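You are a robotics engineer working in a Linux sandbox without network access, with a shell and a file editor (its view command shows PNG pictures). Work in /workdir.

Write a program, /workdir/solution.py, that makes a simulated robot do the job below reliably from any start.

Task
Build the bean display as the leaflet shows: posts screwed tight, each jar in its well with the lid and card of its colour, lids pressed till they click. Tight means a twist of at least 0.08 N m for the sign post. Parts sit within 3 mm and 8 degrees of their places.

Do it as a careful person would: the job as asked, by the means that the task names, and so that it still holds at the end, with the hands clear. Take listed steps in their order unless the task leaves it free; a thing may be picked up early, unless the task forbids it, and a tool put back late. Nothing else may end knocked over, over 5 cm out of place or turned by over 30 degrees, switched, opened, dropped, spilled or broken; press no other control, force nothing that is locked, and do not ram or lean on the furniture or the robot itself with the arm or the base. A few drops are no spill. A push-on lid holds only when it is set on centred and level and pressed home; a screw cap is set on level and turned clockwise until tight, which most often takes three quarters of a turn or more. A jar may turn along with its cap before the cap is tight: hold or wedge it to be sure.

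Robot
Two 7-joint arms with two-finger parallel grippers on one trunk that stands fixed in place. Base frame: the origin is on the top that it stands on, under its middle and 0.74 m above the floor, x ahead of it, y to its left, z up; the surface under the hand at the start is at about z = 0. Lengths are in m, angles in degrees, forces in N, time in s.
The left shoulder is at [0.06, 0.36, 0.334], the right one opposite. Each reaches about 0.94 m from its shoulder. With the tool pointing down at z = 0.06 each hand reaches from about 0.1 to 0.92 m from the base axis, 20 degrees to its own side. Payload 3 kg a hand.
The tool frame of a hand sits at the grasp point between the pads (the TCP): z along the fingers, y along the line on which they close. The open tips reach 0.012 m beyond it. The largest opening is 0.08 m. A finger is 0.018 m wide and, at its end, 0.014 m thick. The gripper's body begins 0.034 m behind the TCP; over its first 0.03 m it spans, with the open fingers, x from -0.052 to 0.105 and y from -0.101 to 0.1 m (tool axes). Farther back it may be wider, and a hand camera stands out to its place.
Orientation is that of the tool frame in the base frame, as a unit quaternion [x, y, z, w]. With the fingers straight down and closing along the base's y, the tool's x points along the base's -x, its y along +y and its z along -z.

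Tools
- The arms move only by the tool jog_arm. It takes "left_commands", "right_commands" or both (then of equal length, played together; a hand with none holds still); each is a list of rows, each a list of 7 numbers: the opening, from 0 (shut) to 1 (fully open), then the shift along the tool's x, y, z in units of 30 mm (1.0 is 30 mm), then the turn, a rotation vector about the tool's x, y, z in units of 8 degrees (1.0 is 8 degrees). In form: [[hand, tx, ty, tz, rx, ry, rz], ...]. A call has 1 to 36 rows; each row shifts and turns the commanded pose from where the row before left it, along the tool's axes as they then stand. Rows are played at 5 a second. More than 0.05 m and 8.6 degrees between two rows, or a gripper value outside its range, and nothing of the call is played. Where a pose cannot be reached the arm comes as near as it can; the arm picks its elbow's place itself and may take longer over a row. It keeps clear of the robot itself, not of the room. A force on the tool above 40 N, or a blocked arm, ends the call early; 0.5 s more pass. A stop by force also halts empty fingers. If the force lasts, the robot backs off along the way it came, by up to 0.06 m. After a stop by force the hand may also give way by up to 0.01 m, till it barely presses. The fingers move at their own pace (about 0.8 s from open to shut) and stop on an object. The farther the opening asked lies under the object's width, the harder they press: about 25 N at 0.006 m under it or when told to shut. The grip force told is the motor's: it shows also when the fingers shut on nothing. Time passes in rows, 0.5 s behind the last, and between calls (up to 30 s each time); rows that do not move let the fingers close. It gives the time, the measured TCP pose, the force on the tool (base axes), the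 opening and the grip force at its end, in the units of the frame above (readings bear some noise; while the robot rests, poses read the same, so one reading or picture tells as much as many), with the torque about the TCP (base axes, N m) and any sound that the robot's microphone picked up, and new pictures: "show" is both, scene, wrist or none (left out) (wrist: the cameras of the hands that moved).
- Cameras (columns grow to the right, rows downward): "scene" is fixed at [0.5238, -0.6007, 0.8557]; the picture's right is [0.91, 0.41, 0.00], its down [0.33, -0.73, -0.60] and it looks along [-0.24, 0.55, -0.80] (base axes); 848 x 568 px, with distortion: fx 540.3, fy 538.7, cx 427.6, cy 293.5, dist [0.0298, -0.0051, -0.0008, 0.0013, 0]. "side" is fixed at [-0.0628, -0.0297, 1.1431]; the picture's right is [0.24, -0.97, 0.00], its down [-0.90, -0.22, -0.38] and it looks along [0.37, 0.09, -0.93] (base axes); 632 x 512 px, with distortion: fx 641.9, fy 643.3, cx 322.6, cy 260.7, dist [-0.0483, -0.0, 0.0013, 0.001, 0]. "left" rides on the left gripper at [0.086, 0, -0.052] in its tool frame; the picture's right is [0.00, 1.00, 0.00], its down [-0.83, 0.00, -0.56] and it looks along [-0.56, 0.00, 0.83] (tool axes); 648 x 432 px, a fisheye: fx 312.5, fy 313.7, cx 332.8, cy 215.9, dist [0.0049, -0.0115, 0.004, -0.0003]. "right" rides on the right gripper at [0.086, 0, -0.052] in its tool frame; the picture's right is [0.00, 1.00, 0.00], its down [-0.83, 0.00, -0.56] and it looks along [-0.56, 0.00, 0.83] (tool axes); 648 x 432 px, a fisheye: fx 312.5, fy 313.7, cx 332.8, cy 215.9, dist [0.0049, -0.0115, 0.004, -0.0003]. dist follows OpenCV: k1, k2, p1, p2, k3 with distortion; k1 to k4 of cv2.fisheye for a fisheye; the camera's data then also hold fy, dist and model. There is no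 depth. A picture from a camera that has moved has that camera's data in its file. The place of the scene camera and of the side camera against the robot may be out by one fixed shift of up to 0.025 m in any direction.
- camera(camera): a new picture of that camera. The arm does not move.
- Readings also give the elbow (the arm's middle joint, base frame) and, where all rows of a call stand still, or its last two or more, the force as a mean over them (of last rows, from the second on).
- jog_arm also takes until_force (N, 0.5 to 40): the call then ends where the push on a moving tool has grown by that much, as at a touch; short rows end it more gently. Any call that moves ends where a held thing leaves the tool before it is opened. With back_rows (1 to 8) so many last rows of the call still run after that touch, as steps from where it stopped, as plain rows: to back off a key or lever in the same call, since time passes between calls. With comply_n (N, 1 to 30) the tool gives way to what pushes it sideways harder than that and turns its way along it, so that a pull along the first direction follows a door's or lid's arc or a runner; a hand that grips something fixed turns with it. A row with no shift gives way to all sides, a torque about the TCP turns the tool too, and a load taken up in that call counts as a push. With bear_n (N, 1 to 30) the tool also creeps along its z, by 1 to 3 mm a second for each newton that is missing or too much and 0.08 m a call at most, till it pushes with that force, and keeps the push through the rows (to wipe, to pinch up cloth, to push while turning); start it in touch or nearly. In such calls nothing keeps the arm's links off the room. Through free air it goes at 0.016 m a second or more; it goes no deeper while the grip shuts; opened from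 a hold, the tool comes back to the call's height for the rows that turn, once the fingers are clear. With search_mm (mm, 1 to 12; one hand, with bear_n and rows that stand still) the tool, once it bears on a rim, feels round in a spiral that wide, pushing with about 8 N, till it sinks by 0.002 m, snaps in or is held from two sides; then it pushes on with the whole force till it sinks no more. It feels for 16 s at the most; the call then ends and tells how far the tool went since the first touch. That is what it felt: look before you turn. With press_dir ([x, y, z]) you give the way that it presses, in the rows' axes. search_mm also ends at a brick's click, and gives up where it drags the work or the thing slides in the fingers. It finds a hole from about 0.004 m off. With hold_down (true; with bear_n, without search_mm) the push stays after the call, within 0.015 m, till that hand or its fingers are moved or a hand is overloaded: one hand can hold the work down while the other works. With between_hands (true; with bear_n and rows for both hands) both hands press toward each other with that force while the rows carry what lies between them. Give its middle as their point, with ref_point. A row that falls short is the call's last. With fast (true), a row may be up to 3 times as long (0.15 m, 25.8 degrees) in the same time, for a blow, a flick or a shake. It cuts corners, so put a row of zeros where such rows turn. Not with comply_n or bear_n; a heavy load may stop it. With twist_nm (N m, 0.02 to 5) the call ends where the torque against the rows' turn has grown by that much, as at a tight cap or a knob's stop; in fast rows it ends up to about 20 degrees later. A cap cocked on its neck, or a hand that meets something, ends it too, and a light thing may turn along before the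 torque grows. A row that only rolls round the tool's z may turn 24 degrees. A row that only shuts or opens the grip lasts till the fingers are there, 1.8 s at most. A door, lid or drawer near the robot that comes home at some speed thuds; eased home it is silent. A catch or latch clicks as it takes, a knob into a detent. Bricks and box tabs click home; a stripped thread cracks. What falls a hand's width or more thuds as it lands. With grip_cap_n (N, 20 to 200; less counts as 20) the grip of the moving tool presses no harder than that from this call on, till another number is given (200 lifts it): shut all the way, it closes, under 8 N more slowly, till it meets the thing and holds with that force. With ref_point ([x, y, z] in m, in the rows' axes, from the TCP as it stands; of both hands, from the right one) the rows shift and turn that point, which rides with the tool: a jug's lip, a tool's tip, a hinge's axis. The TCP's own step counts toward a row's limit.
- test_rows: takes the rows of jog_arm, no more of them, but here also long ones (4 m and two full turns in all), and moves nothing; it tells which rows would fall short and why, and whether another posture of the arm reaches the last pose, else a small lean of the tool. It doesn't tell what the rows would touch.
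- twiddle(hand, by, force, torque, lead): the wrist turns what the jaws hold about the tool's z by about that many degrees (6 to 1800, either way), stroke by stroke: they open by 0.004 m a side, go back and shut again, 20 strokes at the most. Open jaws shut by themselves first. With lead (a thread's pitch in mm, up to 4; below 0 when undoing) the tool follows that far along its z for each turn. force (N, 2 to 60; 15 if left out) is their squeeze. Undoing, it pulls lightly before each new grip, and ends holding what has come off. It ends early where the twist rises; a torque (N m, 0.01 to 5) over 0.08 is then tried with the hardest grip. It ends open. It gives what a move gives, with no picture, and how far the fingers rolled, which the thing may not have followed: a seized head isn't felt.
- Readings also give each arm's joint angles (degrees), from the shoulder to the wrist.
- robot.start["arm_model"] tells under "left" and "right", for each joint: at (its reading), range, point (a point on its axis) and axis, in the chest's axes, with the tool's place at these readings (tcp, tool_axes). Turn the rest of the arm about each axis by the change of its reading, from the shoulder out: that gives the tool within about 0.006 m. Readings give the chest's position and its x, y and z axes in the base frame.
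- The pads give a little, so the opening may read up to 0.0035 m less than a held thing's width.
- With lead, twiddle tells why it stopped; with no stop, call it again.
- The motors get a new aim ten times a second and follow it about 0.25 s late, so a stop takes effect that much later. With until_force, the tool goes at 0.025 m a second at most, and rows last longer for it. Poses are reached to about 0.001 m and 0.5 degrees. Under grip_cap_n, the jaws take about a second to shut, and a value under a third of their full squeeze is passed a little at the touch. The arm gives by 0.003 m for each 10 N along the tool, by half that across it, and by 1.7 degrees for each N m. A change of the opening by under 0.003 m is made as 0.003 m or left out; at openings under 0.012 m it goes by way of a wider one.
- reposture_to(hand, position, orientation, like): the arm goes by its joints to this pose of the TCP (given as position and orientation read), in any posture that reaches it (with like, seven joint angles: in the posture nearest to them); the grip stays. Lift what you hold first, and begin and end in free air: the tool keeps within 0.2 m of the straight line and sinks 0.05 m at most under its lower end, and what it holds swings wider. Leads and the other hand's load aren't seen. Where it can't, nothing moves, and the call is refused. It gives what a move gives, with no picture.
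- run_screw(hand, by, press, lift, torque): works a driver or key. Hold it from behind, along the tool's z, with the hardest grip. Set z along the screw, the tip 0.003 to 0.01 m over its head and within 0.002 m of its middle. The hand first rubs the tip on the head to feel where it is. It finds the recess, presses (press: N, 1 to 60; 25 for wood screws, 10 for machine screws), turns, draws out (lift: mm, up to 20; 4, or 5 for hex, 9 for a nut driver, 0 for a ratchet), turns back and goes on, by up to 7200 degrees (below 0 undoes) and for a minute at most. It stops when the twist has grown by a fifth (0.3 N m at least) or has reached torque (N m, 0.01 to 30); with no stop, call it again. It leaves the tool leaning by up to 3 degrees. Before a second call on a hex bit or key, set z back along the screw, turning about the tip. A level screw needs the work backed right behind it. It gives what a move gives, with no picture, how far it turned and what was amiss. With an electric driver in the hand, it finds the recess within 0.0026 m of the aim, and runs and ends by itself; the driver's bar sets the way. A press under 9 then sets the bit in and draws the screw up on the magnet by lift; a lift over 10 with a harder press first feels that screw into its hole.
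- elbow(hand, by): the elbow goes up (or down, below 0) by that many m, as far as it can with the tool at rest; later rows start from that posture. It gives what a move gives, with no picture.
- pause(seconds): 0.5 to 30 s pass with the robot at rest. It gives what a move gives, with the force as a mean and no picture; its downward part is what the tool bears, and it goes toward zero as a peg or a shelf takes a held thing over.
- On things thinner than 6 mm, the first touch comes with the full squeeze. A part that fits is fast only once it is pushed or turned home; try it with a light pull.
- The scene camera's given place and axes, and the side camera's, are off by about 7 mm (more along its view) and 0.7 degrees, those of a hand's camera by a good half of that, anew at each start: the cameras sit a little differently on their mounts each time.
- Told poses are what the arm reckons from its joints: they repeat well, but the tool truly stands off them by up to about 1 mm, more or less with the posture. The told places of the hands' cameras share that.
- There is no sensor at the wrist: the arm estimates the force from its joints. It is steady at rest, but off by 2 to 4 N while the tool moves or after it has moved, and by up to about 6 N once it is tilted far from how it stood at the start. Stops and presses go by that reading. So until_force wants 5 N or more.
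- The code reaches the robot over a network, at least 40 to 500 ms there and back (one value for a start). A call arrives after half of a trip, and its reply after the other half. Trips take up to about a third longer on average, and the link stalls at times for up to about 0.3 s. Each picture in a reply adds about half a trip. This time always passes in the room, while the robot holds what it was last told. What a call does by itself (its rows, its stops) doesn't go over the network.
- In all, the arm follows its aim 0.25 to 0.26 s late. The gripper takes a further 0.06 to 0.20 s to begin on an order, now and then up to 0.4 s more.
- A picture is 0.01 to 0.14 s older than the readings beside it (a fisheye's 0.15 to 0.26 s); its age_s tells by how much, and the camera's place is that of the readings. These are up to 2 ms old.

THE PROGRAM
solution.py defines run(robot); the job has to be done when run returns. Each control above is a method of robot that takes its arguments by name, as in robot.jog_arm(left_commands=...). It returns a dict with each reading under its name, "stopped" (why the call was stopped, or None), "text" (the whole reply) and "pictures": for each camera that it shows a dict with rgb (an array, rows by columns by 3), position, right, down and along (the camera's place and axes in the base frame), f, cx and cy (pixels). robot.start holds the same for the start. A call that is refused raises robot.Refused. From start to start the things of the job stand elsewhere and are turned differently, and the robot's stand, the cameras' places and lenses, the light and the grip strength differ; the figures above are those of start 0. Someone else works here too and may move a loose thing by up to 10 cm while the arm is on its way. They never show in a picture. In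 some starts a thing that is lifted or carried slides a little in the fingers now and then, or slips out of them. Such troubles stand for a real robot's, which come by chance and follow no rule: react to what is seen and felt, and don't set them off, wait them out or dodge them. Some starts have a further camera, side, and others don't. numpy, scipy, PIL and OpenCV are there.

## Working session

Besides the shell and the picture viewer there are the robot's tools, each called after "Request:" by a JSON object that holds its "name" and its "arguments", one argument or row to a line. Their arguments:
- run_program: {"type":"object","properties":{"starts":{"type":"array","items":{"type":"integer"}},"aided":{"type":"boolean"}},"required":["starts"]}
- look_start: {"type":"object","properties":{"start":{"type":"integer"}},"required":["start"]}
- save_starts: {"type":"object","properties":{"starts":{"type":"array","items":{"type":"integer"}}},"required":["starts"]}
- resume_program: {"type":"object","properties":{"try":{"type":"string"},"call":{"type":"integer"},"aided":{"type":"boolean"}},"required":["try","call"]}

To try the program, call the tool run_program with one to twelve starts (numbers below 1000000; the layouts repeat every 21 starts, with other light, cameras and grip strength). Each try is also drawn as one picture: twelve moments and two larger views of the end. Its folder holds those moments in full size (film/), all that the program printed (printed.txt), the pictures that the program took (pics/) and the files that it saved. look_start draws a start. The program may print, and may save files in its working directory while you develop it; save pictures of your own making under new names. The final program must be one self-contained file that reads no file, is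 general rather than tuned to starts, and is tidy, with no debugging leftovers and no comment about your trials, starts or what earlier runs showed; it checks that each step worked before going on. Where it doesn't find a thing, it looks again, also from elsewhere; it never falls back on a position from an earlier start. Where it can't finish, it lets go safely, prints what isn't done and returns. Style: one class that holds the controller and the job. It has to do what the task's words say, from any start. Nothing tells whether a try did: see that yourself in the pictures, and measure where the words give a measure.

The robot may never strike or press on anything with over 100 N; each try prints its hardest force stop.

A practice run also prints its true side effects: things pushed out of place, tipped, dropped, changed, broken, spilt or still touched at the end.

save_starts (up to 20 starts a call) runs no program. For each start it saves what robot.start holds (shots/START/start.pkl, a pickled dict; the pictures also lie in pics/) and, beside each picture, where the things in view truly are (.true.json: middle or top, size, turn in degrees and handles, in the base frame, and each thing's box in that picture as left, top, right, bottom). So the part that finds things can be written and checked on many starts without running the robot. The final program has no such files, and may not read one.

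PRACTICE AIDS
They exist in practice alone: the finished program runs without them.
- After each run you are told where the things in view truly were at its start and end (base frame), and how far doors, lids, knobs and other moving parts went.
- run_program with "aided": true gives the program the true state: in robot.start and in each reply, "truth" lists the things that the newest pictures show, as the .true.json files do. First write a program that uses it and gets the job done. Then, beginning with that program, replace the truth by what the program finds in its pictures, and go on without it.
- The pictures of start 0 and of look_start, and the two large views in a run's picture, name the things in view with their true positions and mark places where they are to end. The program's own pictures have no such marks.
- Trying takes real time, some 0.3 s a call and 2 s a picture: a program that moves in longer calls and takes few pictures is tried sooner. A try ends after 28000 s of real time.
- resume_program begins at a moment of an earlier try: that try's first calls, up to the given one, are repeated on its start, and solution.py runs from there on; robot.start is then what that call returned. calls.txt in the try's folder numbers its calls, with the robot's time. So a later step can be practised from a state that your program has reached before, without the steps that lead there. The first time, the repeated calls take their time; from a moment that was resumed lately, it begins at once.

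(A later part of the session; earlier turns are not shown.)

```bash
cd /workdir/dev && cat p1_geom.py
```

```text
"""Builds the bean display: posts, jars, lids, cards, header sign and finials, in the leaflet's order.

Things are found with the hand cameras, which are calibrated on the display's base. Every grasp and
every way is planned against a model of the arms and of all that stands on the table. Lengths are in
metres and angles in degrees. A thing's frame has its origin in the middle of its underside, z up.
"""
import heapq
import itertools
from types import SimpleNamespace as Record

import cv2
import numpy as np
from scipy.ndimage import gaussian_filter1d
from scipy.optimize import least_squares
from scipy.spatial.transform import Rotation

HANDS = ("left", "right")
SIDE = {"left": 1, "right": -1}
COLOURS = ("red", "green", "blue", "yellow")
STEPS = ("post", "jar", "lid", "card", "sign", "finial")
EX, EY, UP = np.eye(3)
FULL_OPENING = 0.08
CAMERA_AT = np.array([0.086, 0.0, -0.052])
CAMERA_ALONG = np.array([-0.562, 0.0, 0.827])
FOLDED = np.array([0.0, -25, 0, 130, 0, 75, 0])
# From a wrist that is rolled farther over than this, a load cannot be brought away upright.
WRIST_ROLL = 120

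# The base, in its own frame: x toward its back, y to the left.
BASE_TOP = 0.028
BASE_HALF = (0.064, 0.185)
HOLE_X, HOLE_Y, HOLE_RADIUS = 0.044, 0.165, 0.0033
WELL_X, WELL_RADIUS, WELL_DEPTH = 0.004, 0.0265, 0.014
SLOT_X, SLOT_HALF, SLOT_DEPTH = -0.047, (0.0025, 0.029), 0.014
STATIONS = (0.126, 0.042, -0.042, -0.126)

# The loose parts.
STUD, WOOD, PIN = 0.010, 0.095, 0.058
WOOD_RADIUS, PIN_RADIUS = 0.009, 0.004
JAR_RADIUS, JAR_HEIGHT, LABEL = 0.0254, 0.062, (0.014, 0.047)
LID_RADIUS, LID_HEIGHT, LID_DEPTH = 0.026, 0.015, 0.010
FINIAL_RADIUS, FINIAL_HEIGHT, FINIAL_DEPTH = 0.010, 0.026, 0.013
CARD_HALF, SIGN_HALF = (0.002, 0.028, 0.023), (0.009, 0.18, 0.0225)
SIGN_HOLE_RADIUS = 0.005
HOLDER_TOP, RACK_FLOOR = 0.018, 0.005

# The coloured discs of the leaflet's view from above.
DISC_RADIUS, DISC_HEIGHT, DISC_PITCH, LEAFLET_LEAN = 0.0118, 0.0467, 0.0417, 33
DISCS_AT = np.array([0.026, -0.102, 0.0])

# How each kind is handled: its width between the pads; how deep it goes into its seat, and how far short
# of that it may stop; the turns that leave it the same; the heights and shifts at which it may be gripped.
ROUND, FLAT = np.arange(0, 360, 15), np.array([0, 180])
HANDLING = {kind: Record(**dict(zip(("width", "depth", "short", "turns", "heights", "shifts"), row)))
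            for kind, row in {
    "post": (2 * PIN_RADIUS, STUD, 0.005, ROUND, (0.136,), (0,)),
    "jar": (2 * JAR_RADIUS, WELL_DEPTH, 0.003, ROUND, (0.043, 0.049), (0,)),
    "lid": (2 * LID_RADIUS, LID_DEPTH, 0.005, ROUND, (0.0145,), (0, 0.007, -0.007)),
    "card": (2 * CARD_HALF[0], SLOT_DEPTH, 0.002, FLAT, (0.044, 0.049), (0, 0.012, -0.012, 0.022, -0.022)),
    "sign": (2 * SIGN_HALF[0], PIN, 0.003, FLAT, (0.038, 0.044, 0.0495), (0, 0.01, -0.01, 0.02, -0.02)),
    "finial": (2 * FINIAL_RADIUS, FINIAL_DEPTH, 0.004, ROUND, (0.0155, 0.022), (0, 0.005, -0.005)),
    "well": (0.016, WELL_DEPTH, 0.002, ROUND, (0.018,), (0,)),
}.items()}
PITCHES = (0, 15, -15, 30, -30, 42, -42, 52)
# The lids leave the fingers no room to open lower down, so a card slides the last of its way by itself.
CARD_SLIDE = 0.007
# Room that the fingers leave, and how high over a seat's mouth the hand travels and takes its aim.
APPROACH_PLAY, RELEASE_PLAY, NARROWEST, RISE, HOVER = 0.016, 0.006, 0.012, 0.055, 0.028
TIGHT, THREAD_PITCH, THREAD_TURN, CLICK_FORCE = 0.08, 1.0, 1000, 30
# Where a post's stud feels for its hole, along the tool's x and y.
PECKS = [0.0006 * np.sqrt(k) * np.array([1.4 * np.cos(2.4 * k), 0.7 * np.sin(2.4 * k), 0]) for k in range(18)]
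# How far the arm gives for each newton, and how far the rack or the base may be slid out of the robot's way.
GIVE, SHIFT = 0.0003, 0.032
PEDESTALS = np.array([[0.06, 0.36, 0], [0.06, -0.36, 0]])

WANTED = [("post", None, 2), ("finial", None, 2), ("sign", None, 1),
          *((kind, colour, 1) for kind in ("jar", "lid", "card", "disc") for colour in COLOURS)]


# ---------------------------------------------------------------------------------------- geometry

def unit(v):
    return v / (np.linalg.norm(v, axis=-1, keepdims=True) + 1e-12)


def spin(axis, degrees):
    """The rotation matrices about an axis by one or many angles."""
    angles = np.radians(np.asarray(degrees, float))[..., None, None]
    cross = np.cross(np.eye(3), axis)
    return np.eye(3) + np.sin(angles) * cross + (1 - np.cos(angles)) * (cross @ cross)


def turn_vector(matrices):
    return Rotation.from_matrix(matrices).as_rotvec(degrees=True)


def turn_matrix(vectors):
    return Rotation.from_rotvec(vectors, degrees=True).as_matrix()


def levelled(R, axis=UP):
    """R after the least turn that brings its given axis upright."""
    now = R @ axis
    cross = np.cross(now, UP)
    angle = np.degrees(np.arctan2(np.linalg.norm(cross, axis=-1), now[..., 2]))
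    return turn_matrix(unit(cross) * angle[..., None]) @ R


def lean(R):
    return np.degrees(np.arccos(np.clip(R[..., 2, 2], -1, 1)))


def heading(R):
    return np.degrees(np.arctan2(R[..., 1, 0], R[..., 0, 0]))


def pointing_down(yaw=0.0, pitch=0.0):
    """The tool's axes; a positive pitch lifts the hand camera's side."""
    return spin(UP, yaw) @ np.diag([-1.0, 1.0, -1.0]) @ spin(EY, pitch)


def solid(centre, half, rounding=0.0, R=np.eye(3)):
    """A box whose upright edges are rounded; with full rounding, a cylinder."""
    return Record(centre=np.array(centre, float), half=np.array(half, float), rounding=rounding, R=R)


def cylinder(radius, low, high, x=0.0, y=0.0):
    return solid([x, y, (low + high) / 2], [radius, radius, (high - low) / 2], radius)


def placed(solids, p, R):
    return [solid(p + R @ s.centre, s.half, s.rounding, R @ s.R) for s in solids]


def part(kind, p, R=np.eye(3), colour=None):
    """A thing, or a site for one; so much of it is sunk out of sight, and its host is what it sits on."""
    return Record(kind=kind, colour=colour, p=np.array(p, float), R=R, sunk=SLOT_DEPTH * (kind == "card"),
                  match=0.0, cover=0.0, host=None, parked=False)


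def distance_to(body, points):
    """The signed distance of points from a solid."""
    q = np.abs((points - body.centre) @ body.R) - body.half
    x, y, z = q[..., 0] + body.rounding, q[..., 1] + body.rounding, q[..., 2]
    flat = np.hypot(np.maximum(x, 0), np.maximum(y, 0)) + np.minimum(np.maximum(x, y), 0) - body.rounding
    return np.hypot(np.maximum(flat, 0), np.maximum(z, 0)) + np.minimum(np.maximum(flat, z), 0)


def gap_to(solids, centres, radii, enough=0.06):
    """For each of many sets of balls, its least distance from the solids, up to what is enough."""
    middle = centres.mean(1)
    extent = (np.linalg.norm(centres - middle[:, None], axis=-1) + radii).max(1)
    least = np.full(len(centres), enough)
    for body in solids:
        near = distance_to(body, middle) - extent < least
        if near.any():
            least[near] = np.minimum(least[near], (distance_to(body, centres[near]) - radii).min(1))
    return least


def gap_between(centres, radii, others, other_radii):
    """For each of many sets of balls, its least distance from other balls."""
    square = ((centres ** 2).sum(-1)[..., None] + (others ** 2).sum(-1)[..., None, :]
              - 2 * centres @ np.swapaxes(others, -1, -2))
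    return (np.sqrt(np.maximum(square, 0)) - radii[:, None] - other_radii).min((1, 2))


def balls_in(low, high, radius):
    """Balls (x, y, z, radius) that fill a box."""
    spans = [np.linspace(a + radius, b - radius, int(np.ceil((b - a) / radius / 2 - 0.1)))
             if b - a > 2.2 * radius else [(a + b) / 2] for a, b in zip(low, high)]
    return np.array(np.meshgrid(*spans, [radius])).reshape(4, -1).T


def balls_along(start, end, radius, count):
    return np.c_[np.linspace(start, end, count), np.full(count, radius)]


def hand_balls(hand, opening):
    """The gripper, its camera and the last link, in the tool frame."""
    pad = opening / 2
    finger = np.vstack([balls_in([-0.009, pad, -0.006], [0.009, pad + 0.0145, 0.012], 0.0025),
                        balls_in([-0.010, pad + 0.004, -0.015], [0.010, pad + 0.020, -0.007], 0.004),
                        balls_in([-0.010, pad + 0.002, -0.034], [0.010, pad + 0.026, -0.017], 0.004)])
    ring = spin(UP, np.arange(0, 360, 30)) @ [0.036, 0.0, -0.114]
    camera = np.array(list(itertools.product((-0.0085, 0.0085), repeat=3))) @ spin(EY, 34) + [0.093, 0, -0.062]
    return np.vstack([finger, finger * [1, -1, 1, 1], np.c_[ring, np.full(len(ring), 0.009)],
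                      np.c_[camera, np.full(len(camera), 0.0065)],
                      balls_in([-0.021, -0.103, -0.046], [0.021, 0.103, -0.034], 0.006),
                      balls_along([0, -0.082, -0.058], [0, 0.082, -0.058], 0.023, 9),
                      balls_along([0, -0.078, -0.094], [0, 0.078, -0.094], 0.026, 8),
                      balls_in([-0.055, -0.018, -0.080], [-0.031, 0.018, -0.042], 0.006),
                      balls_along([0.035, 0, -0.090], [0.07, 0, -0.073], 0.009, 3),
                      [[0.093, 0, -0.062, 0.015], [0, 0, -0.088, 0.034], [0, 0, -0.150, 0.045],
                       [0, SIDE[hand] * 0.062, -0.130, 0.032]]])


# What each kind of thing takes up, in its own frame.
BULK = {
    "base": [solid([0, 0, BASE_TOP / 2], [*BASE_HALF, BASE_TOP / 2], 0.004)],
    "post": [cylinder(WOOD_RADIUS, -STUD, WOOD), cylinder(PIN_RADIUS, WOOD, WOOD + PIN)],
    "jar": [cylinder(JAR_RADIUS, 0, JAR_HEIGHT)],
    "lid": [cylinder(LID_RADIUS, 0, LID_HEIGHT)],
    "card": [solid([0, 0, CARD_HALF[2]], CARD_HALF)],
    "sign": [solid([0, 0, SIGN_HALF[2]], SIGN_HALF)],
    "finial": [cylinder(FINIAL_RADIUS, 0, FINIAL_HEIGHT)],
    "well": [cylinder(WELL_RADIUS, 0, WELL_DEPTH)],
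    "holder": [solid([0, 0, HOLDER_TOP / 2], [0.023, 0.052, HOLDER_TOP / 2])],
    "rack": [solid([0, 0, 0.008], [0.045, 0.082, 0.008])],
    "leaflet": [solid([0.086, 0, 0.127], [0.005, 0.215, 0.156], R=spin(EY, 33)),
                solid([0.13, 0, 0.03], [0.07, 0.215, 0.03])],
}
# The table and the walls ahead and behind; the robot's mast, and the berth that it gives its arms' feet.
ROOM = [solid([0.3, 0, -0.5], [1.5, 1.5, 0.5]), solid([1.215, 0, 0.5], [0.5, 1.5, 1]),
        solid([-0.95, 0, 0.5], [0.5, 1.5, 1])]
MAST = [cylinder(0.052, 0, 0.07), cylinder(0.04, 0, 0.09), solid([-0.02, 0, 0.096], [0.094, 0.028, 0.013], 0.005),
        solid([-0.09, 0, 0.55], [0.021, 0.021, 0.47], 0.021, spin(EY, -11.3))]
FEET = [piece for x, y, _ in PEDESTALS for piece in (
    cylinder(0.101, 0, 0.158, x, y), cylinder(0.076, 0, 0.3, x, y), cylinder(0.092, 0.2, 0.42, x, y),
    solid([x - 0.078, y, 0.02], [0.085, 0.102, 0.02], 0.01))]
# Until the table has been surveyed, anything may stand here.
UNSEEN = [solid([0.35, 0, 0.09], [0.4, 0.9, 0.09]), solid([0.67, 0, 0.135], [0.1, 0.9, 0.135])]


def bulk_of(thing, margin=0.0):
    return [solid(s.centre, s.half + margin, s.rounding + margin, s.R)
            for s in placed(BULK[thing.kind], thing.p, thing.R)]


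def balls_of(kind):
    """Balls that stand for a thing, in its own frame."""
    return np.vstack([balls_in(s.centre - s.half, s.centre + s.half, max(s.half.min(), 0.005)) for s in BULK[kind]])


def altered(original, **changes):
    return Record(**{**vars(original), **changes})


def root(thing):
    """What a thing sits on in the end, short of the table."""
    return thing if thing.host is None else root(thing.host)


def off_robot(point):
    """The level direction away from the nearest of the robot's mast and pedestals."""
    return unit(min([point * [1, 1, 0], *((point - PEDESTALS) * [1, 1, 0])], key=np.linalg.norm))


def midway(things, lengthwise):
    """The pose on the table amid some things, with its y along the given direction."""
    return (np.mean([thing.p for thing in things], 0) * [1, 1, 0],
            spin(UP, np.degrees(np.arctan2(-lengthwise[0], lengthwise[1]))))


def grips_for(kind):
    """The poses that a thing may have in the tool frame, the plainest first."""
    how, grips = HANDLING[kind], []
    for height, shift, pitch in itertools.product(how.heights, how.shifts, PITCHES):
        R = pointing_down(90, pitch)
        lowest = 0.0025 + 0.012 * abs(R[2, 2]) + 0.009 * abs(R[2, 0])
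        cost = (abs(pitch) / (5 if kind == "post" else 20) + abs(shift) / (max(how.shifts) or 1) * 0.8
                + abs(height - how.heights[0]) / 0.007)
        grips.append(Record(p=-R.T @ [0, shift, max(height, lowest)], R=R.T, cost=cost))
    return sorted(grips, key=lambda grip: grip.cost)


def tool_at(thing, grip, turns):
    """The tool's poses for a grip on a thing, turned about the thing's axis."""
    R = thing.R @ spin(UP, turns) @ grip.R.T
    return thing.p - R @ grip.p, R


# -------------------------------------------------------------------------------------- kinematics

def arm_from(start, hand):
    """An arm's joints and the balls that stand for its links, in the base frame."""
    model = start["arm_model"][hand]
    chest, origin = np.array(start["chest axes"]).T, np.array(start["chest position"])
    point, axis = np.array(model["point"]) @ chest.T + origin, unit(np.array(model["axis"]) @ chest.T)
    R = Rotation.from_matrix(chest @ np.array(model["tool_axes"]).T).as_matrix()
    tcp = chest @ model["tcp"] + origin
    shoulder, upper, elbow, wrist = point[1], point[2], point[3], point[5]
    forearm = axis[4] * np.sign(axis[4] @ (elbow - wrist))
    inner = -SIDE[hand] * axis[5]
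    links = [(1, balls_along(shoulder - 0.07 * axis[1], shoulder + 0.07 * axis[1], 0.064, 3)),
             (1, balls_along(0.7 * shoulder + 0.3 * upper, 0.1 * shoulder + 0.9 * upper, 0.064, 4)),
             (3, balls_along(elbow - 0.055 * axis[3], elbow + 0.055 * axis[3], 0.060, 3)),
             (4, balls_along(wrist + 0.31 * forearm, wrist + 0.21 * forearm, 0.062, 3)),
             (4, balls_along(wrist + 0.16 * forearm + 0.06 * inner,
                             wrist + 0.06 * forearm + 0.08 * inner, 0.044, 3)),
             (4, balls_along(wrist + 0.075 * inner, wrist, 0.056, 3)),
             (5, balls_along(tcp - 0.19 * R[:, 2], tcp - 0.25 * R[:, 2], 0.048, 2))]
    return Record(at=np.array(model["at"]), limits=np.array(model["range"]).T, point=point, axis=axis,
                  tcp=tcp, R=R, balls=np.vstack([balls for _, balls in links]),
                  link=np.concatenate([[link] * len(balls) for link, balls in links]))


def link_motions(arm, q):
    """How each link is turned and shifted in the postures q, from where the model has it."""
    R, t = np.tile(np.eye(3), (len(q), 1, 1)), np.zeros((len(q), 3))
    turns, shifts = [], []
    for j in range(7):
        pivot = R @ arm.point[j] + t
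        R = R @ spin(arm.axis[j], q[:, j] - arm.at[j])
        t = pivot - R @ arm.point[j]
        turns.append(R)
        shifts.append(t)
    return np.stack(turns, 1), np.stack(shifts, 1)


def tool_pose(arm, q):
    turns, shifts = link_motions(arm, q)
    return turns[:, 6] @ arm.tcp + shifts[:, 6], turns[:, 6] @ arm.R


def link_balls(arm, q):
    turns, shifts = link_motions(arm, q)
    return np.einsum("nmij,mj->nmi", turns[:, arm.link], arm.balls[:, :3]) + shifts[:, arm.link]


def solve_arm(arm, q, p, R, rounds=30, ease=True):
    """Postures near q that bring the tool to the poses, and which of them truly do."""
    q = np.array(q, float)
    low, high = arm.limits[0] + 3, arm.limits[1] - 3
    for count in range(rounds + 1):
        turns, shifts = link_motions(arm, q)
        tip = turns[:, 6] @ arm.tcp + shifts[:, 6]
        twist = np.radians(turn_vector(R @ np.swapaxes(turns[:, 6] @ arm.R, 1, 2)))
        error = np.c_[p - tip, 0.3 * twist]
        if count == rounds:
            return q, np.linalg.norm(error, axis=1) < 0.001
        axes = np.einsum("njab,jb->nja", turns, arm.axis)
        pivots = np.einsum("njab,jb->nja", turns, arm.point) + shifts
        jacobian = np.concatenate([np.cross(axes, tip[:, None] - pivots), 0.3 * axes], 2)
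        room = np.minimum(q - low, high - q)
        willing = np.clip(room / 8, 0.03, 1)[..., None]
        drift = np.zeros_like(q)
        if ease and count < rounds - 4:
            drift = np.radians(np.clip(12 - room, 0, 12) * np.sign(low + high - 2 * q)) / 3
        normal = np.swapaxes(jacobian, 1, 2) @ (jacobian * willing) + 1e-4 * np.eye(6)
        rest = error - np.einsum("nj,njk->nk", drift, jacobian)
        step = np.degrees(drift + ((jacobian * willing) @ np.linalg.solve(normal, rest[..., None]))[..., 0])
        q = np.clip(q + step / np.maximum(1, np.abs(step).max(1, keepdims=True) / 20), low, high)


def seed_postures(arm, hand, p, R):
    """For each pose, first guesses with the elbow upright and swung to either side."""
    offset = p - 0.2 * R[:, :, 2] - arm.point[0]
    bearing = -SIDE[hand] * np.degrees(np.arctan2(offset[:, 1], offset[:, 0]))
    roll = bearing + SIDE[hand] * heading(R @ np.diag([-1.0, 1.0, -1.0]))
    seeds = []
    for swing, wrist in ((0, 0), (45, 50), (-45, -50), (20, 110), (-20, -110)):
        q = np.tile([swing, 15, -swing, 140, wrist, 25 if abs(wrist) < 90 else 0, -wrist], (len(p), 1)) * 1.0
        q[:, 0] += bearing
        q[:, 6] = (q[:, 6] + roll + 225) % 360 - 225
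        seeds.append(np.clip(q, arm.limits[0] + 10, arm.limits[1] - 10))
    return np.stack(seeds, 1)


def strain(arm, q):
    """How awkward postures are: near a joint's end, or with the elbow or the wrist swung out."""
    room = np.minimum(q - arm.limits[0], arm.limits[1] - q)
    room[..., 3] = np.minimum(room[..., 3] * 2, q[..., 3] - 30)
    return ((np.clip(1 - room / 22, 0, None) ** 2).sum(-1) * 3
            + (q[..., 2] / 110) ** 2 + (q[..., 4] / 110) ** 2)
```

```bash
cd /workdir/dev && cat p2_vision.py
```

```text
# ---------------------------------------------------------------------------------------- outlines
# An outline has a row for each sample of an edge: its point, the way out of its face, that face's
# normal and the next face's. The edge shows where only the first of the two faces is seen.

def edge(paint, point, outward, own, other):
    return paint, np.hstack(np.broadcast_arrays(*np.atleast_2d(point, outward, own, other)))


def round_edges(profile, count=36, x=0.0, y=0.0):
    """The edges of a turned shape; each of its corners (radius, height) names the paint from there on."""
    corners = np.array([corner[:2] for corner in profile])
    paints = [corner[2] for corner in profile]
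    along = unit(np.diff(corners, axis=0))
    normals = along[:, ::-1] * [1, -1]
    angles, half_step, axis = np.arange(count) * 360 / count, 180 / count, np.array([x, y, 0])

    def ring(v, turn=0.0):
        return spin(UP, angles + turn) @ [v[0], 0, v[1]]

    edges = []
    for i, paint in enumerate(paints[:-1]):
        for corner, j, sign in ((i, i - 1, -1), (i + 1, i + 1, 1)):
            if paint and corners[corner, 0] > 0:
                other = normals[j] if 0 <= j < len(normals) and paints[j] == paint else -normals[i]
                edges.append(edge(paint, axis + ring(corners[corner]), ring(sign * along[i]),
                                  ring(normals[i]), ring(other)))
        samples = int(np.ceil(abs(corners[i + 1, 1] - corners[i, 1]) / 0.004)) if paint else 0
        for share in (np.arange(samples) + 0.5) / max(samples, 1):
            point = axis + ring(corners[i] + share * (corners[i + 1] - corners[i]))
            edges += [edge(paint, point, ring([1, 0], sign * 90), ring(normals[i], -sign * half_step),
                           ring(normals[i], sign * half_step)) for sign in (-1, 1)]
    return edges


def rim_points(half, way, spacing):
    """Points along the side of a rectangle that lies in the given direction."""
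    along = half * (1 - np.abs(way))
    count = int(np.clip(2 * np.linalg.norm(along) / spacing, 3, 30))
    return half * way + along * (1.7 * (np.arange(count)[:, None] + 0.5) / count - 0.85)


def box_edges(paint, half, spacing=0.005):
    half, ways = np.array(half), np.vstack([np.eye(3), -np.eye(3)])
    return [edge(paint, half * (UP + own) + rim_points(half * (1 - np.abs(own)), way, spacing), way, own, way)
            for own in ways for way in ways if own @ way == 0]


def hollow_edges(x, y, z, radius, count, deep=True):
    """The rim of a hole; of a shallow one only the part behind which its shaded wall is seen."""
    radial = spin(UP, np.arange(count) * 360 / count) @ EX
    return [edge("shade", [x, y, z] + radius * radial, -radial, UP, -UP if deep else radial + 0.12 * UP)]


def base_edges():
    edges = box_edges("wood", [*BASE_HALF, BASE_TOP / 2], 0.01)
    for way in (EX, EY, -EX, -EY):
        edges.append(edge("shade", BASE_TOP * UP + rim_points(np.r_[BASE_HALF, 0], way, 0.01),
                          way, UP, 0.1 * UP - way))
        edges += [edge("shade", [SLOT_X, y, BASE_TOP] + rim_points(np.r_[SLOT_HALF, 0], way, 0.008), -way, UP, -UP)
                  for y in STATIONS]
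    for y in STATIONS:
        edges += hollow_edges(WELL_X, y, BASE_TOP, WELL_RADIUS, 36, deep=False)
    return edges + [rim for y in (HOLE_Y, -HOLE_Y) for rim in hollow_edges(HOLE_X, y, BASE_TOP, HOLE_RADIUS, 10)]


def outline_of(edges):
    rows = np.vstack([rows for _, rows in edges])
    point, outward, own, other = np.split(rows, 4, axis=1)
    return Record(point=point, tangent=unit(np.cross(own, outward)), own=own, other=other,
                  paint=np.concatenate([[paint] * len(rows) for paint, rows in edges]))


DOME = [(FINIAL_RADIUS * np.cos(a), FINIAL_HEIGHT + FINIAL_RADIUS * (np.sin(a) - 1), "brass")
        for a in np.radians([0, 15, 30, 45, 60, 75])]
PIN_PROFILE = [(PIN_RADIUS, WOOD, "brass"), (PIN_RADIUS, WOOD + PIN, "brass"), (0, WOOD + PIN, None)]
# The paint "own" stands for a thing's own colour.
OUTLINES = {kind: outline_of(edges) for kind, edges in {
    "base": base_edges(),
    "post": [rim for rim in round_edges([(WOOD_RADIUS, 0, "timber"), (WOOD_RADIUS, WOOD, None)], 20)
             if rim[1][0, 2] != WOOD] + round_edges(PIN_PROFILE, 32),
    "pin": round_edges([(PIN_RADIUS, WOOD + 2 * SIGN_HALF[2], "brass"), *PIN_PROFILE[1:]], 24),
    "jar": round_edges([(JAR_RADIUS, LABEL[0], "own"), (JAR_RADIUS, LABEL[1], None)], 48),
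    "lid": round_edges([(LID_RADIUS, 0, "own"), (LID_RADIUS, LID_HEIGHT, "own"), (0, LID_HEIGHT, None)], 48),
    "finial": round_edges([(FINIAL_RADIUS, 0, "brass"), *DOME, (0, FINIAL_HEIGHT, None)], 24),
    "card": box_edges("own", CARD_HALF, 0.004),
    "sign": box_edges("dark", SIGN_HALF) + [rim for y in (HOLE_Y, -HOLE_Y) for rim in
                                            hollow_edges(0, y, 2 * SIGN_HALF[2], SIGN_HOLE_RADIUS, 16)],
    "disc": round_edges([(DISC_RADIUS, 0, "own"), (0, 0, None)], 24),
}.items()}
# A label's colour fades where the cosine at which it is seen is under this.
GLARE = {"jar": 0.25}
# For each paint: the middle and half width of its hue, and its least saturation.
PAINTS = {"red": (358, 13, 0.40), "green": (138, 30, 0.20), "blue": (219, 20, 0.35),
          "yellow": (44, 11, 0.50), "brass": (42, 11, 0.45), "wood": (20, 13, 0.17), "timber": (20, 15, 0.15)}
# These paints are told from what lies behind them by being darker.
DARKER = ("dark", "timber")


# ---------------------------------------------------------------------------------------- pictures

def project(view, points):
    q = (points - view.p) @ view.R
    radius = np.hypot(q[..., 0], q[..., 1]) + 1e-12
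    angle = np.arctan2(radius, q[..., 2])
    return q[..., :2] * (angle * np.polyval(view.lens, angle ** 2) / radius)[..., None] * view.focal + view.centre


def on_level(view, pixels, z):
    """Where the rays through pixels meet the height z."""
    flat = (pixels - view.centre) / view.focal
    angle = radius = np.linalg.norm(flat, axis=-1, keepdims=True)
    for _ in range(5):
        angle = radius / np.polyval(view.lens, angle ** 2)
    rays = np.concatenate([unit(flat) * np.sin(angle), np.cos(angle)], -1) @ view.R.T
    return view.p + rays * (z - view.p[2]) / np.minimum(rays[..., 2:], -0.05)


def sample(image, pixels):
    return cv2.remap(image, pixels.astype(np.float32), None, cv2.INTER_LINEAR)


def ramp(value, low, high):
    return np.clip((value - low) / (high - low), 0, 1)


def paint_map(view, paint):
    """How much each pixel looks like a paint, from 0 to 1."""
    if paint not in view.maps:
        if not view.maps:
            view.maps["hsv"] = cv2.split(cv2.cvtColor(cv2.GaussianBlur(view.rgb, (0, 0), 0.7), cv2.COLOR_RGB2HSV))
        hue, saturation, value = view.maps["hsv"]
        if paint == "dark":
            around = cv2.medianBlur(np.minimum(value[::4, ::4], 255).astype(np.uint8), 51)
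            likeness = ramp(value / (cv2.resize(around, value.shape[::-1]) + 1.0), 0.85, 0.4) * ramp(saturation, 0.42, 0.3)
        else:
            middle, width, least = PAINTS[paint]
            likeness = (ramp(np.abs((hue - middle + 180) % 360 - 180), width + 3, width - 3)
                        * ramp(saturation, 0.75 * least, 1.25 * least) * ramp(value, 8, 16))
        view.maps[paint] = likeness.astype(np.float32)
    return view.maps[paint]


def hidden(eye, points, solids):
    """Which points lie behind one of the solids."""
    blocked = np.zeros(len(points), bool)
    if not solids:
        return blocked
    turns, half = np.array([s.R for s in solids]), np.array([s.half for s in solids])[:, None]
    origin = (eye - np.array([s.centre for s in solids]))[:, None] @ turns
    ray = (points - eye) @ turns + 1e-9
    ends = (np.array([-half, half]) - origin) / ray
    enter, leave = ends.min(0).max(-1), ends.max(0).min(-1)
    square = (ray[..., :2] ** 2).sum(-1)
    nearest = -(origin * ray)[..., :2].sum(-1) / square
    rounding = np.array([s.rounding for s in solids])[:, None]
    reach = np.hypot(half[..., 0] - rounding, half[..., 1] - rounding) + rounding
    inside = (reach ** 2 - ((origin + nearest[..., None] * ray)[..., :2] ** 2).sum(-1)) / square
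    chord = np.sqrt(np.maximum(inside, 0))
    enter, leave = np.maximum(enter, nearest - chord), np.minimum(leave, nearest + chord)
    return ((enter < leave) & (leave > 0) & (enter < 1 - 0.002 / np.linalg.norm(ray, axis=-1))).any(0)


def hand_solids(width):
    """What the gripper hides from its own camera, in the tool frame."""
    return [solid([0, 0, -0.07], [0.033, 0.11, 0.037])] + [piece for side in (-1, 1) for piece in (
        solid([0, side * (width / 2 + 0.008), 0.003], [0.0105, 0.009, 0.0105]),
        solid([0, side * (width / 2 + 0.015), -0.021], [0.012, 0.015, 0.016]))]


def in_frame(view, pixels, margin=4):
    size = np.array(view.rgb.shape[1::-1])
    return (((pixels > margin) & (pixels < size - 1 - margin)).all(-1)
            & (np.linalg.norm(pixels - view.centre, axis=-1) < view.focal[0] - margin))


def showing(view, thing, solids):
    """Which samples of a thing's outline a view shows, and how many it would if nothing were in the way."""
    outline = OUTLINES[thing.kind]
    toward = unit((view.p - thing.p) @ thing.R - outline.point)
    rows = np.flatnonzero(((outline.own * toward).sum(1) > GLARE.get(thing.kind, 0))
                          & ((outline.other * toward).sum(1) <= 0) & (outline.point[:, 2] >= thing.sunk))
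    points = outline.point[rows] @ thing.R.T + thing.p
    return rows[in_frame(view, project(view, points)) & ~hidden(view.p, points, view.solids + solids)], len(rows)


def find_edges(view, thing, rows, reach):
    """How far from the outline's samples, in pixels, the picture has their edges, and how surely."""
    outline = OUTLINES[thing.kind]
    points = outline.point[rows] @ thing.R.T + thing.p
    pixels = project(view, points)
    slopes = (project(view, points[:, None] + 1e-4 * np.eye(3)) - pixels[:, None]) / 1e-4
    along = unit(np.einsum("ni,nij->nj", outline.tangent[rows] @ thing.R.T, slopes))
    across = along[:, ::-1] * [-1, 1]
    steps = np.arange(-2 * np.ceil(reach) - 6, 2 * np.ceil(reach) + 7) / 2
    line = pixels[:, None] + steps[:, None] * across[:, None]
    profile = sum(sample(view.rgb, line + shift * along[:, None]) for shift in (-0.7, 0, 0.7)) / 3
    change = 2 * gaussian_filter1d(profile, 1.6, axis=1, order=1)
    strength = np.linalg.norm(change, axis=2)
    brightening = change.sum(2) / (profile.sum(2) + 30)
    fitting = ramp(-brightening, 0.01, 0.06)
    for paint in set(outline.paint[rows]) - {"shade"}:
        these = outline.paint[rows] == paint
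        likeness = sample(paint_map(view, thing.colour if paint == "own" else paint), line[these])
        inside, outside = np.roll(likeness, 3, 1), np.roll(likeness, -5, 1)
        fitting[these] = (ramp(inside, 0.1, 0.4) * ramp(brightening[these], 0.01, 0.06) if paint in DARKER
                          else ramp(inside - outside, 0.05, 0.6))
    peak = (strength >= np.roll(strength, 1, 1)) & (strength > np.roll(strength, -1, 1)) & (np.abs(steps) <= reach)
    fitting *= peak * ramp(strength, 2, 5)
    best = (fitting * np.sqrt(strength) * np.exp(-(steps / reach) ** 2)).argmax(1).clip(1, len(steps) - 2)
    before, at, after = (strength[np.arange(len(rows)), best + shift] for shift in (-1, 0, 1))
    offset = steps[best] + np.clip(0.25 * (before - after) / np.minimum(before - 2 * at + after, -1e-6), -0.5, 0.5)
    pull = np.einsum("nij,nj->ni", slopes, across)
    return offset, fitting[np.arange(len(rows)), best], np.c_[pull, np.radians(np.cross(points - thing.p, pull))]


def fit(views, thing, freedom, reaches, solids):
    """A copy of the thing, moved so that its outline lies on the pictures' edges.

    Each row of freedom is a likely shift and turn. The copy's match is the share of its outline that
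    was found, its cover how many whole outlines were in sight, and its doubt the spread left.
    """
    thing = altered(thing, match=0.0, cover=0.0)
    moved = np.zeros(len(freedom))
    for reach in reaches:
        shown = [(view, *showing(view, thing, solids)) for view in views]
        found = [find_edges(view, thing, rows, reach) for view, rows, _ in shown if len(rows) > 5]
        if not found:
            thing.match = thing.cover = 0.0
            return thing
        offset, sure, pull = (np.concatenate(column) for column in zip(*found))
        pull, step = pull @ freedom.T, np.zeros(len(freedom))
        for scale in reach * np.array([0.6, 0.4, 0.25, 0.2]):
            weight = sure / (1 + ((offset - pull @ step) / scale) ** 2) / max(1, reach / 2) ** 2
            normal = (pull.T * weight) @ pull + np.eye(len(freedom))
            step = np.linalg.solve(normal, pull.T @ (weight * offset) - moved)
        moved += step
        thing.p, thing.R = thing.p + step @ freedom[:, :3], turn_matrix(step @ freedom[:, 3:]) @ thing.R
        thing.match = np.mean(sure * ramp(np.abs(offset - pull @ step), 2.2, 1.0))
        thing.cover = sum(len(rows) / max(whole, 1) for _, rows, whole in shown)
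        thing.doubt = np.sqrt(np.diag(freedom.T @ np.linalg.solve(normal, freedom)))
    return thing


def certainty(thing):
    return thing.match * thing.cover / (thing.cover + 0.3)


def reaches(view, p, error):
    """Ever shorter reaches, in pixels, for a thing that may be off by so much."""
    return np.geomspace(max(4.0, error * view.focal[0] / np.linalg.norm(p - view.p)), 2, 4)


def free(*spreads):
    """The freedom of a pose whose six parts may be off by so much."""
    return np.diag(spreads)[np.flatnonzero(spreads)]


# ----------------------------------------------------------------------------------------- finding

def mounted(view, mount):
    """Puts a view where its camera truly is: off the told place by the mount's shift and turn."""
    view.p, view.R = view.told_p + view.told_R @ mount[:3], view.told_R @ turn_matrix(mount[3:])
    return view


def find_bar(views, kind, paint, half, height):
    """The long flat-topped thing whose top best fills with a paint while its surroundings don't."""
    cell = 0.004
    grid = [0.0, -0.75, height] + cell * np.moveaxis(np.mgrid[:165, :375, :1], 0, -1)[:, :, 0]
    total, count = np.log(0.1), 1.0
    for view in views:
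        pixels = project(view, grid)
        seen = in_frame(view, pixels) & (np.linalg.norm(grid - view.p, axis=-1) < 0.6)
        seen[seen] = ~hidden(view.p, grid[seen], view.solids[:5])
        total, count = total + seen * np.log(0.1 + sample(paint_map(view, paint), pixels)), count + seen
    likeness = np.exp(total / count).astype(np.float32)
    offsets = cell * np.moveaxis(np.mgrid[-55:56, -55:56], 0, -1)
    best = (-np.inf,)
    for yaw in range(-40, 41, 2):
        local = np.abs(offsets @ spin(UP, yaw)[:2, :2])
        inner, outer = (local < half).all(-1), (local < np.add(half, 0.02)).all(-1)
        kernel = inner / inner.sum() - 0.5 * (outer & ~inner) / (outer & ~inner).sum()
        _, score, _, (column, row) = cv2.minMaxLoc(cv2.filter2D(likeness, -1, kernel, borderType=cv2.BORDER_CONSTANT))
        best = max(best, (score, yaw, row, column))
    return part(kind, grid[best[2], best[3]] * [1, 1, 0], spin(UP, best[1]))


def solve_mount(views, sightings):
    """The camera's mount, and the base's pose, that best explain where the views showed the base."""
    def misfit(x):
        top, R = x[6:9] + BASE_TOP * UP, spin(UP, x[9])
        errors = [x[:3] / 0.008, x[3:6] / 0.8, [x[8] / 0.0007]]
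        for view, seen in zip(views, sightings):
            turn = view.told_R @ turn_matrix(x[3:6]) @ view.R.T
            place = view.told_p + view.told_R @ x[:3] + turn @ (seen.p + BASE_TOP * seen.R[:, 2] - view.p)
            errors += [(place - top) / 0.0005, turn_vector(turn @ seen.R @ R.T) / [0.15, 0.3, 0.08]]
        return np.concatenate(errors)

    guess = np.r_[np.zeros(6), sightings[0].p, heading(sightings[0].R)]
    x = least_squares(misfit, guess, x_scale=[0.005] * 3 + [1] * 3 + [0.005] * 3 + [1], loss="soft_l1").x
    return x[:6], x[6:9], spin(UP, x[9])


# How each kind is spotted: its paint, the height of the paint's middle, the paint's least and greatest
# area, and the height at which the kind stands.
SPOTS = {"jar": ("own", 0.03, 1e-4, 3e-3, 0.0), "lid": ("own", 0.011, 7e-4, 4e-3, 0.0),
         "card": ("own", 0.033, 8e-5, 4e-3, RACK_FLOOR), "finial": ("brass", 0.014, 1.2e-4, 1e-3, 0.0),
         "post": ("brass", 0.148, 3e-5, 9e-4, HOLDER_TOP), "disc": ("own", DISC_HEIGHT, 1e-4, 9e-4, DISC_HEIGHT)}


def sliding(kind, spread):
    """The freedom of a thing that stands on the table."""
    return free(spread, spread, 0, 0, 0, 1000 * spread if kind in ("card", "sign", "base") else 0)


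def spot(view, kind, colour, solids):
    """All that may be a thing of this kind and colour in one view."""
    paint, height, least, greatest, floor = SPOTS[kind]
    mask = paint_map(view, colour if paint == "own" else paint) > 0.5
    _, _, blobs, middles = cv2.connectedComponentsWithStats(mask.astype(np.uint8))
    found = []
    for area, p in zip(blobs[1:, cv2.CC_STAT_AREA], on_level(view, middles[1:], height)):
        away = np.linalg.norm(p - view.p)
        if not (least < area * (away / view.focal[0]) ** 2 < greatest and away < 0.62 and -0.06 < p[0] < 0.68):
            continue
        p = np.r_[p[:2] + (kind == "jar") * 0.7 * JAR_RADIUS * unit((p - view.p)[:2]), floor]
        R = spin(EY, LEAFLET_LEAN - 90) if kind == "disc" else np.eye(3)
        thing = fit([view], part(kind, p, R, colour), sliding(kind, 0.015), reaches(view, p, 0.014), solids)
        if thing.match > 0.45 and thing.cover > 0.4:
            found.append(thing)
    return found


def search(views, kind, colour, solids):
    """The places of a kind and colour that the views agree on, the surest first."""
    if kind == "sign":
        rough = find_bar(views, "sign", "dark", SIGN_HALF[:2], 2 * SIGN_HALF[2])
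        spotted = [part("sign", rough.p + shift * rough.R[:, 0], rough.R) for shift in (0, 0.009, -0.009, 0.018, -0.018)]
    else:
        spotted = [thing for view in views for thing in spot(view, kind, colour, solids)]
    tried, found = [], []
    for thing in sorted(spotted, key=certainty, reverse=True):
        if all(np.linalg.norm(thing.p - other.p) > 0.005 for other in tried + found) and len(found) < 8:
            tried.append(thing)
            near = sorted(views, key=lambda view: np.linalg.norm(view.p - thing.p))[:12]
            near = [view for view in near if np.linalg.norm(view.p - thing.p) < 0.6] or near
            found.append(fit(near, thing, sliding(kind, 0.005), (5, 3, 2.5), solids))
    found.sort(key=certainty, reverse=True)
    return [t for i, t in enumerate(found) if all(np.linalg.norm(t.p - other.p) > 0.018 for other in found[:i])]
```

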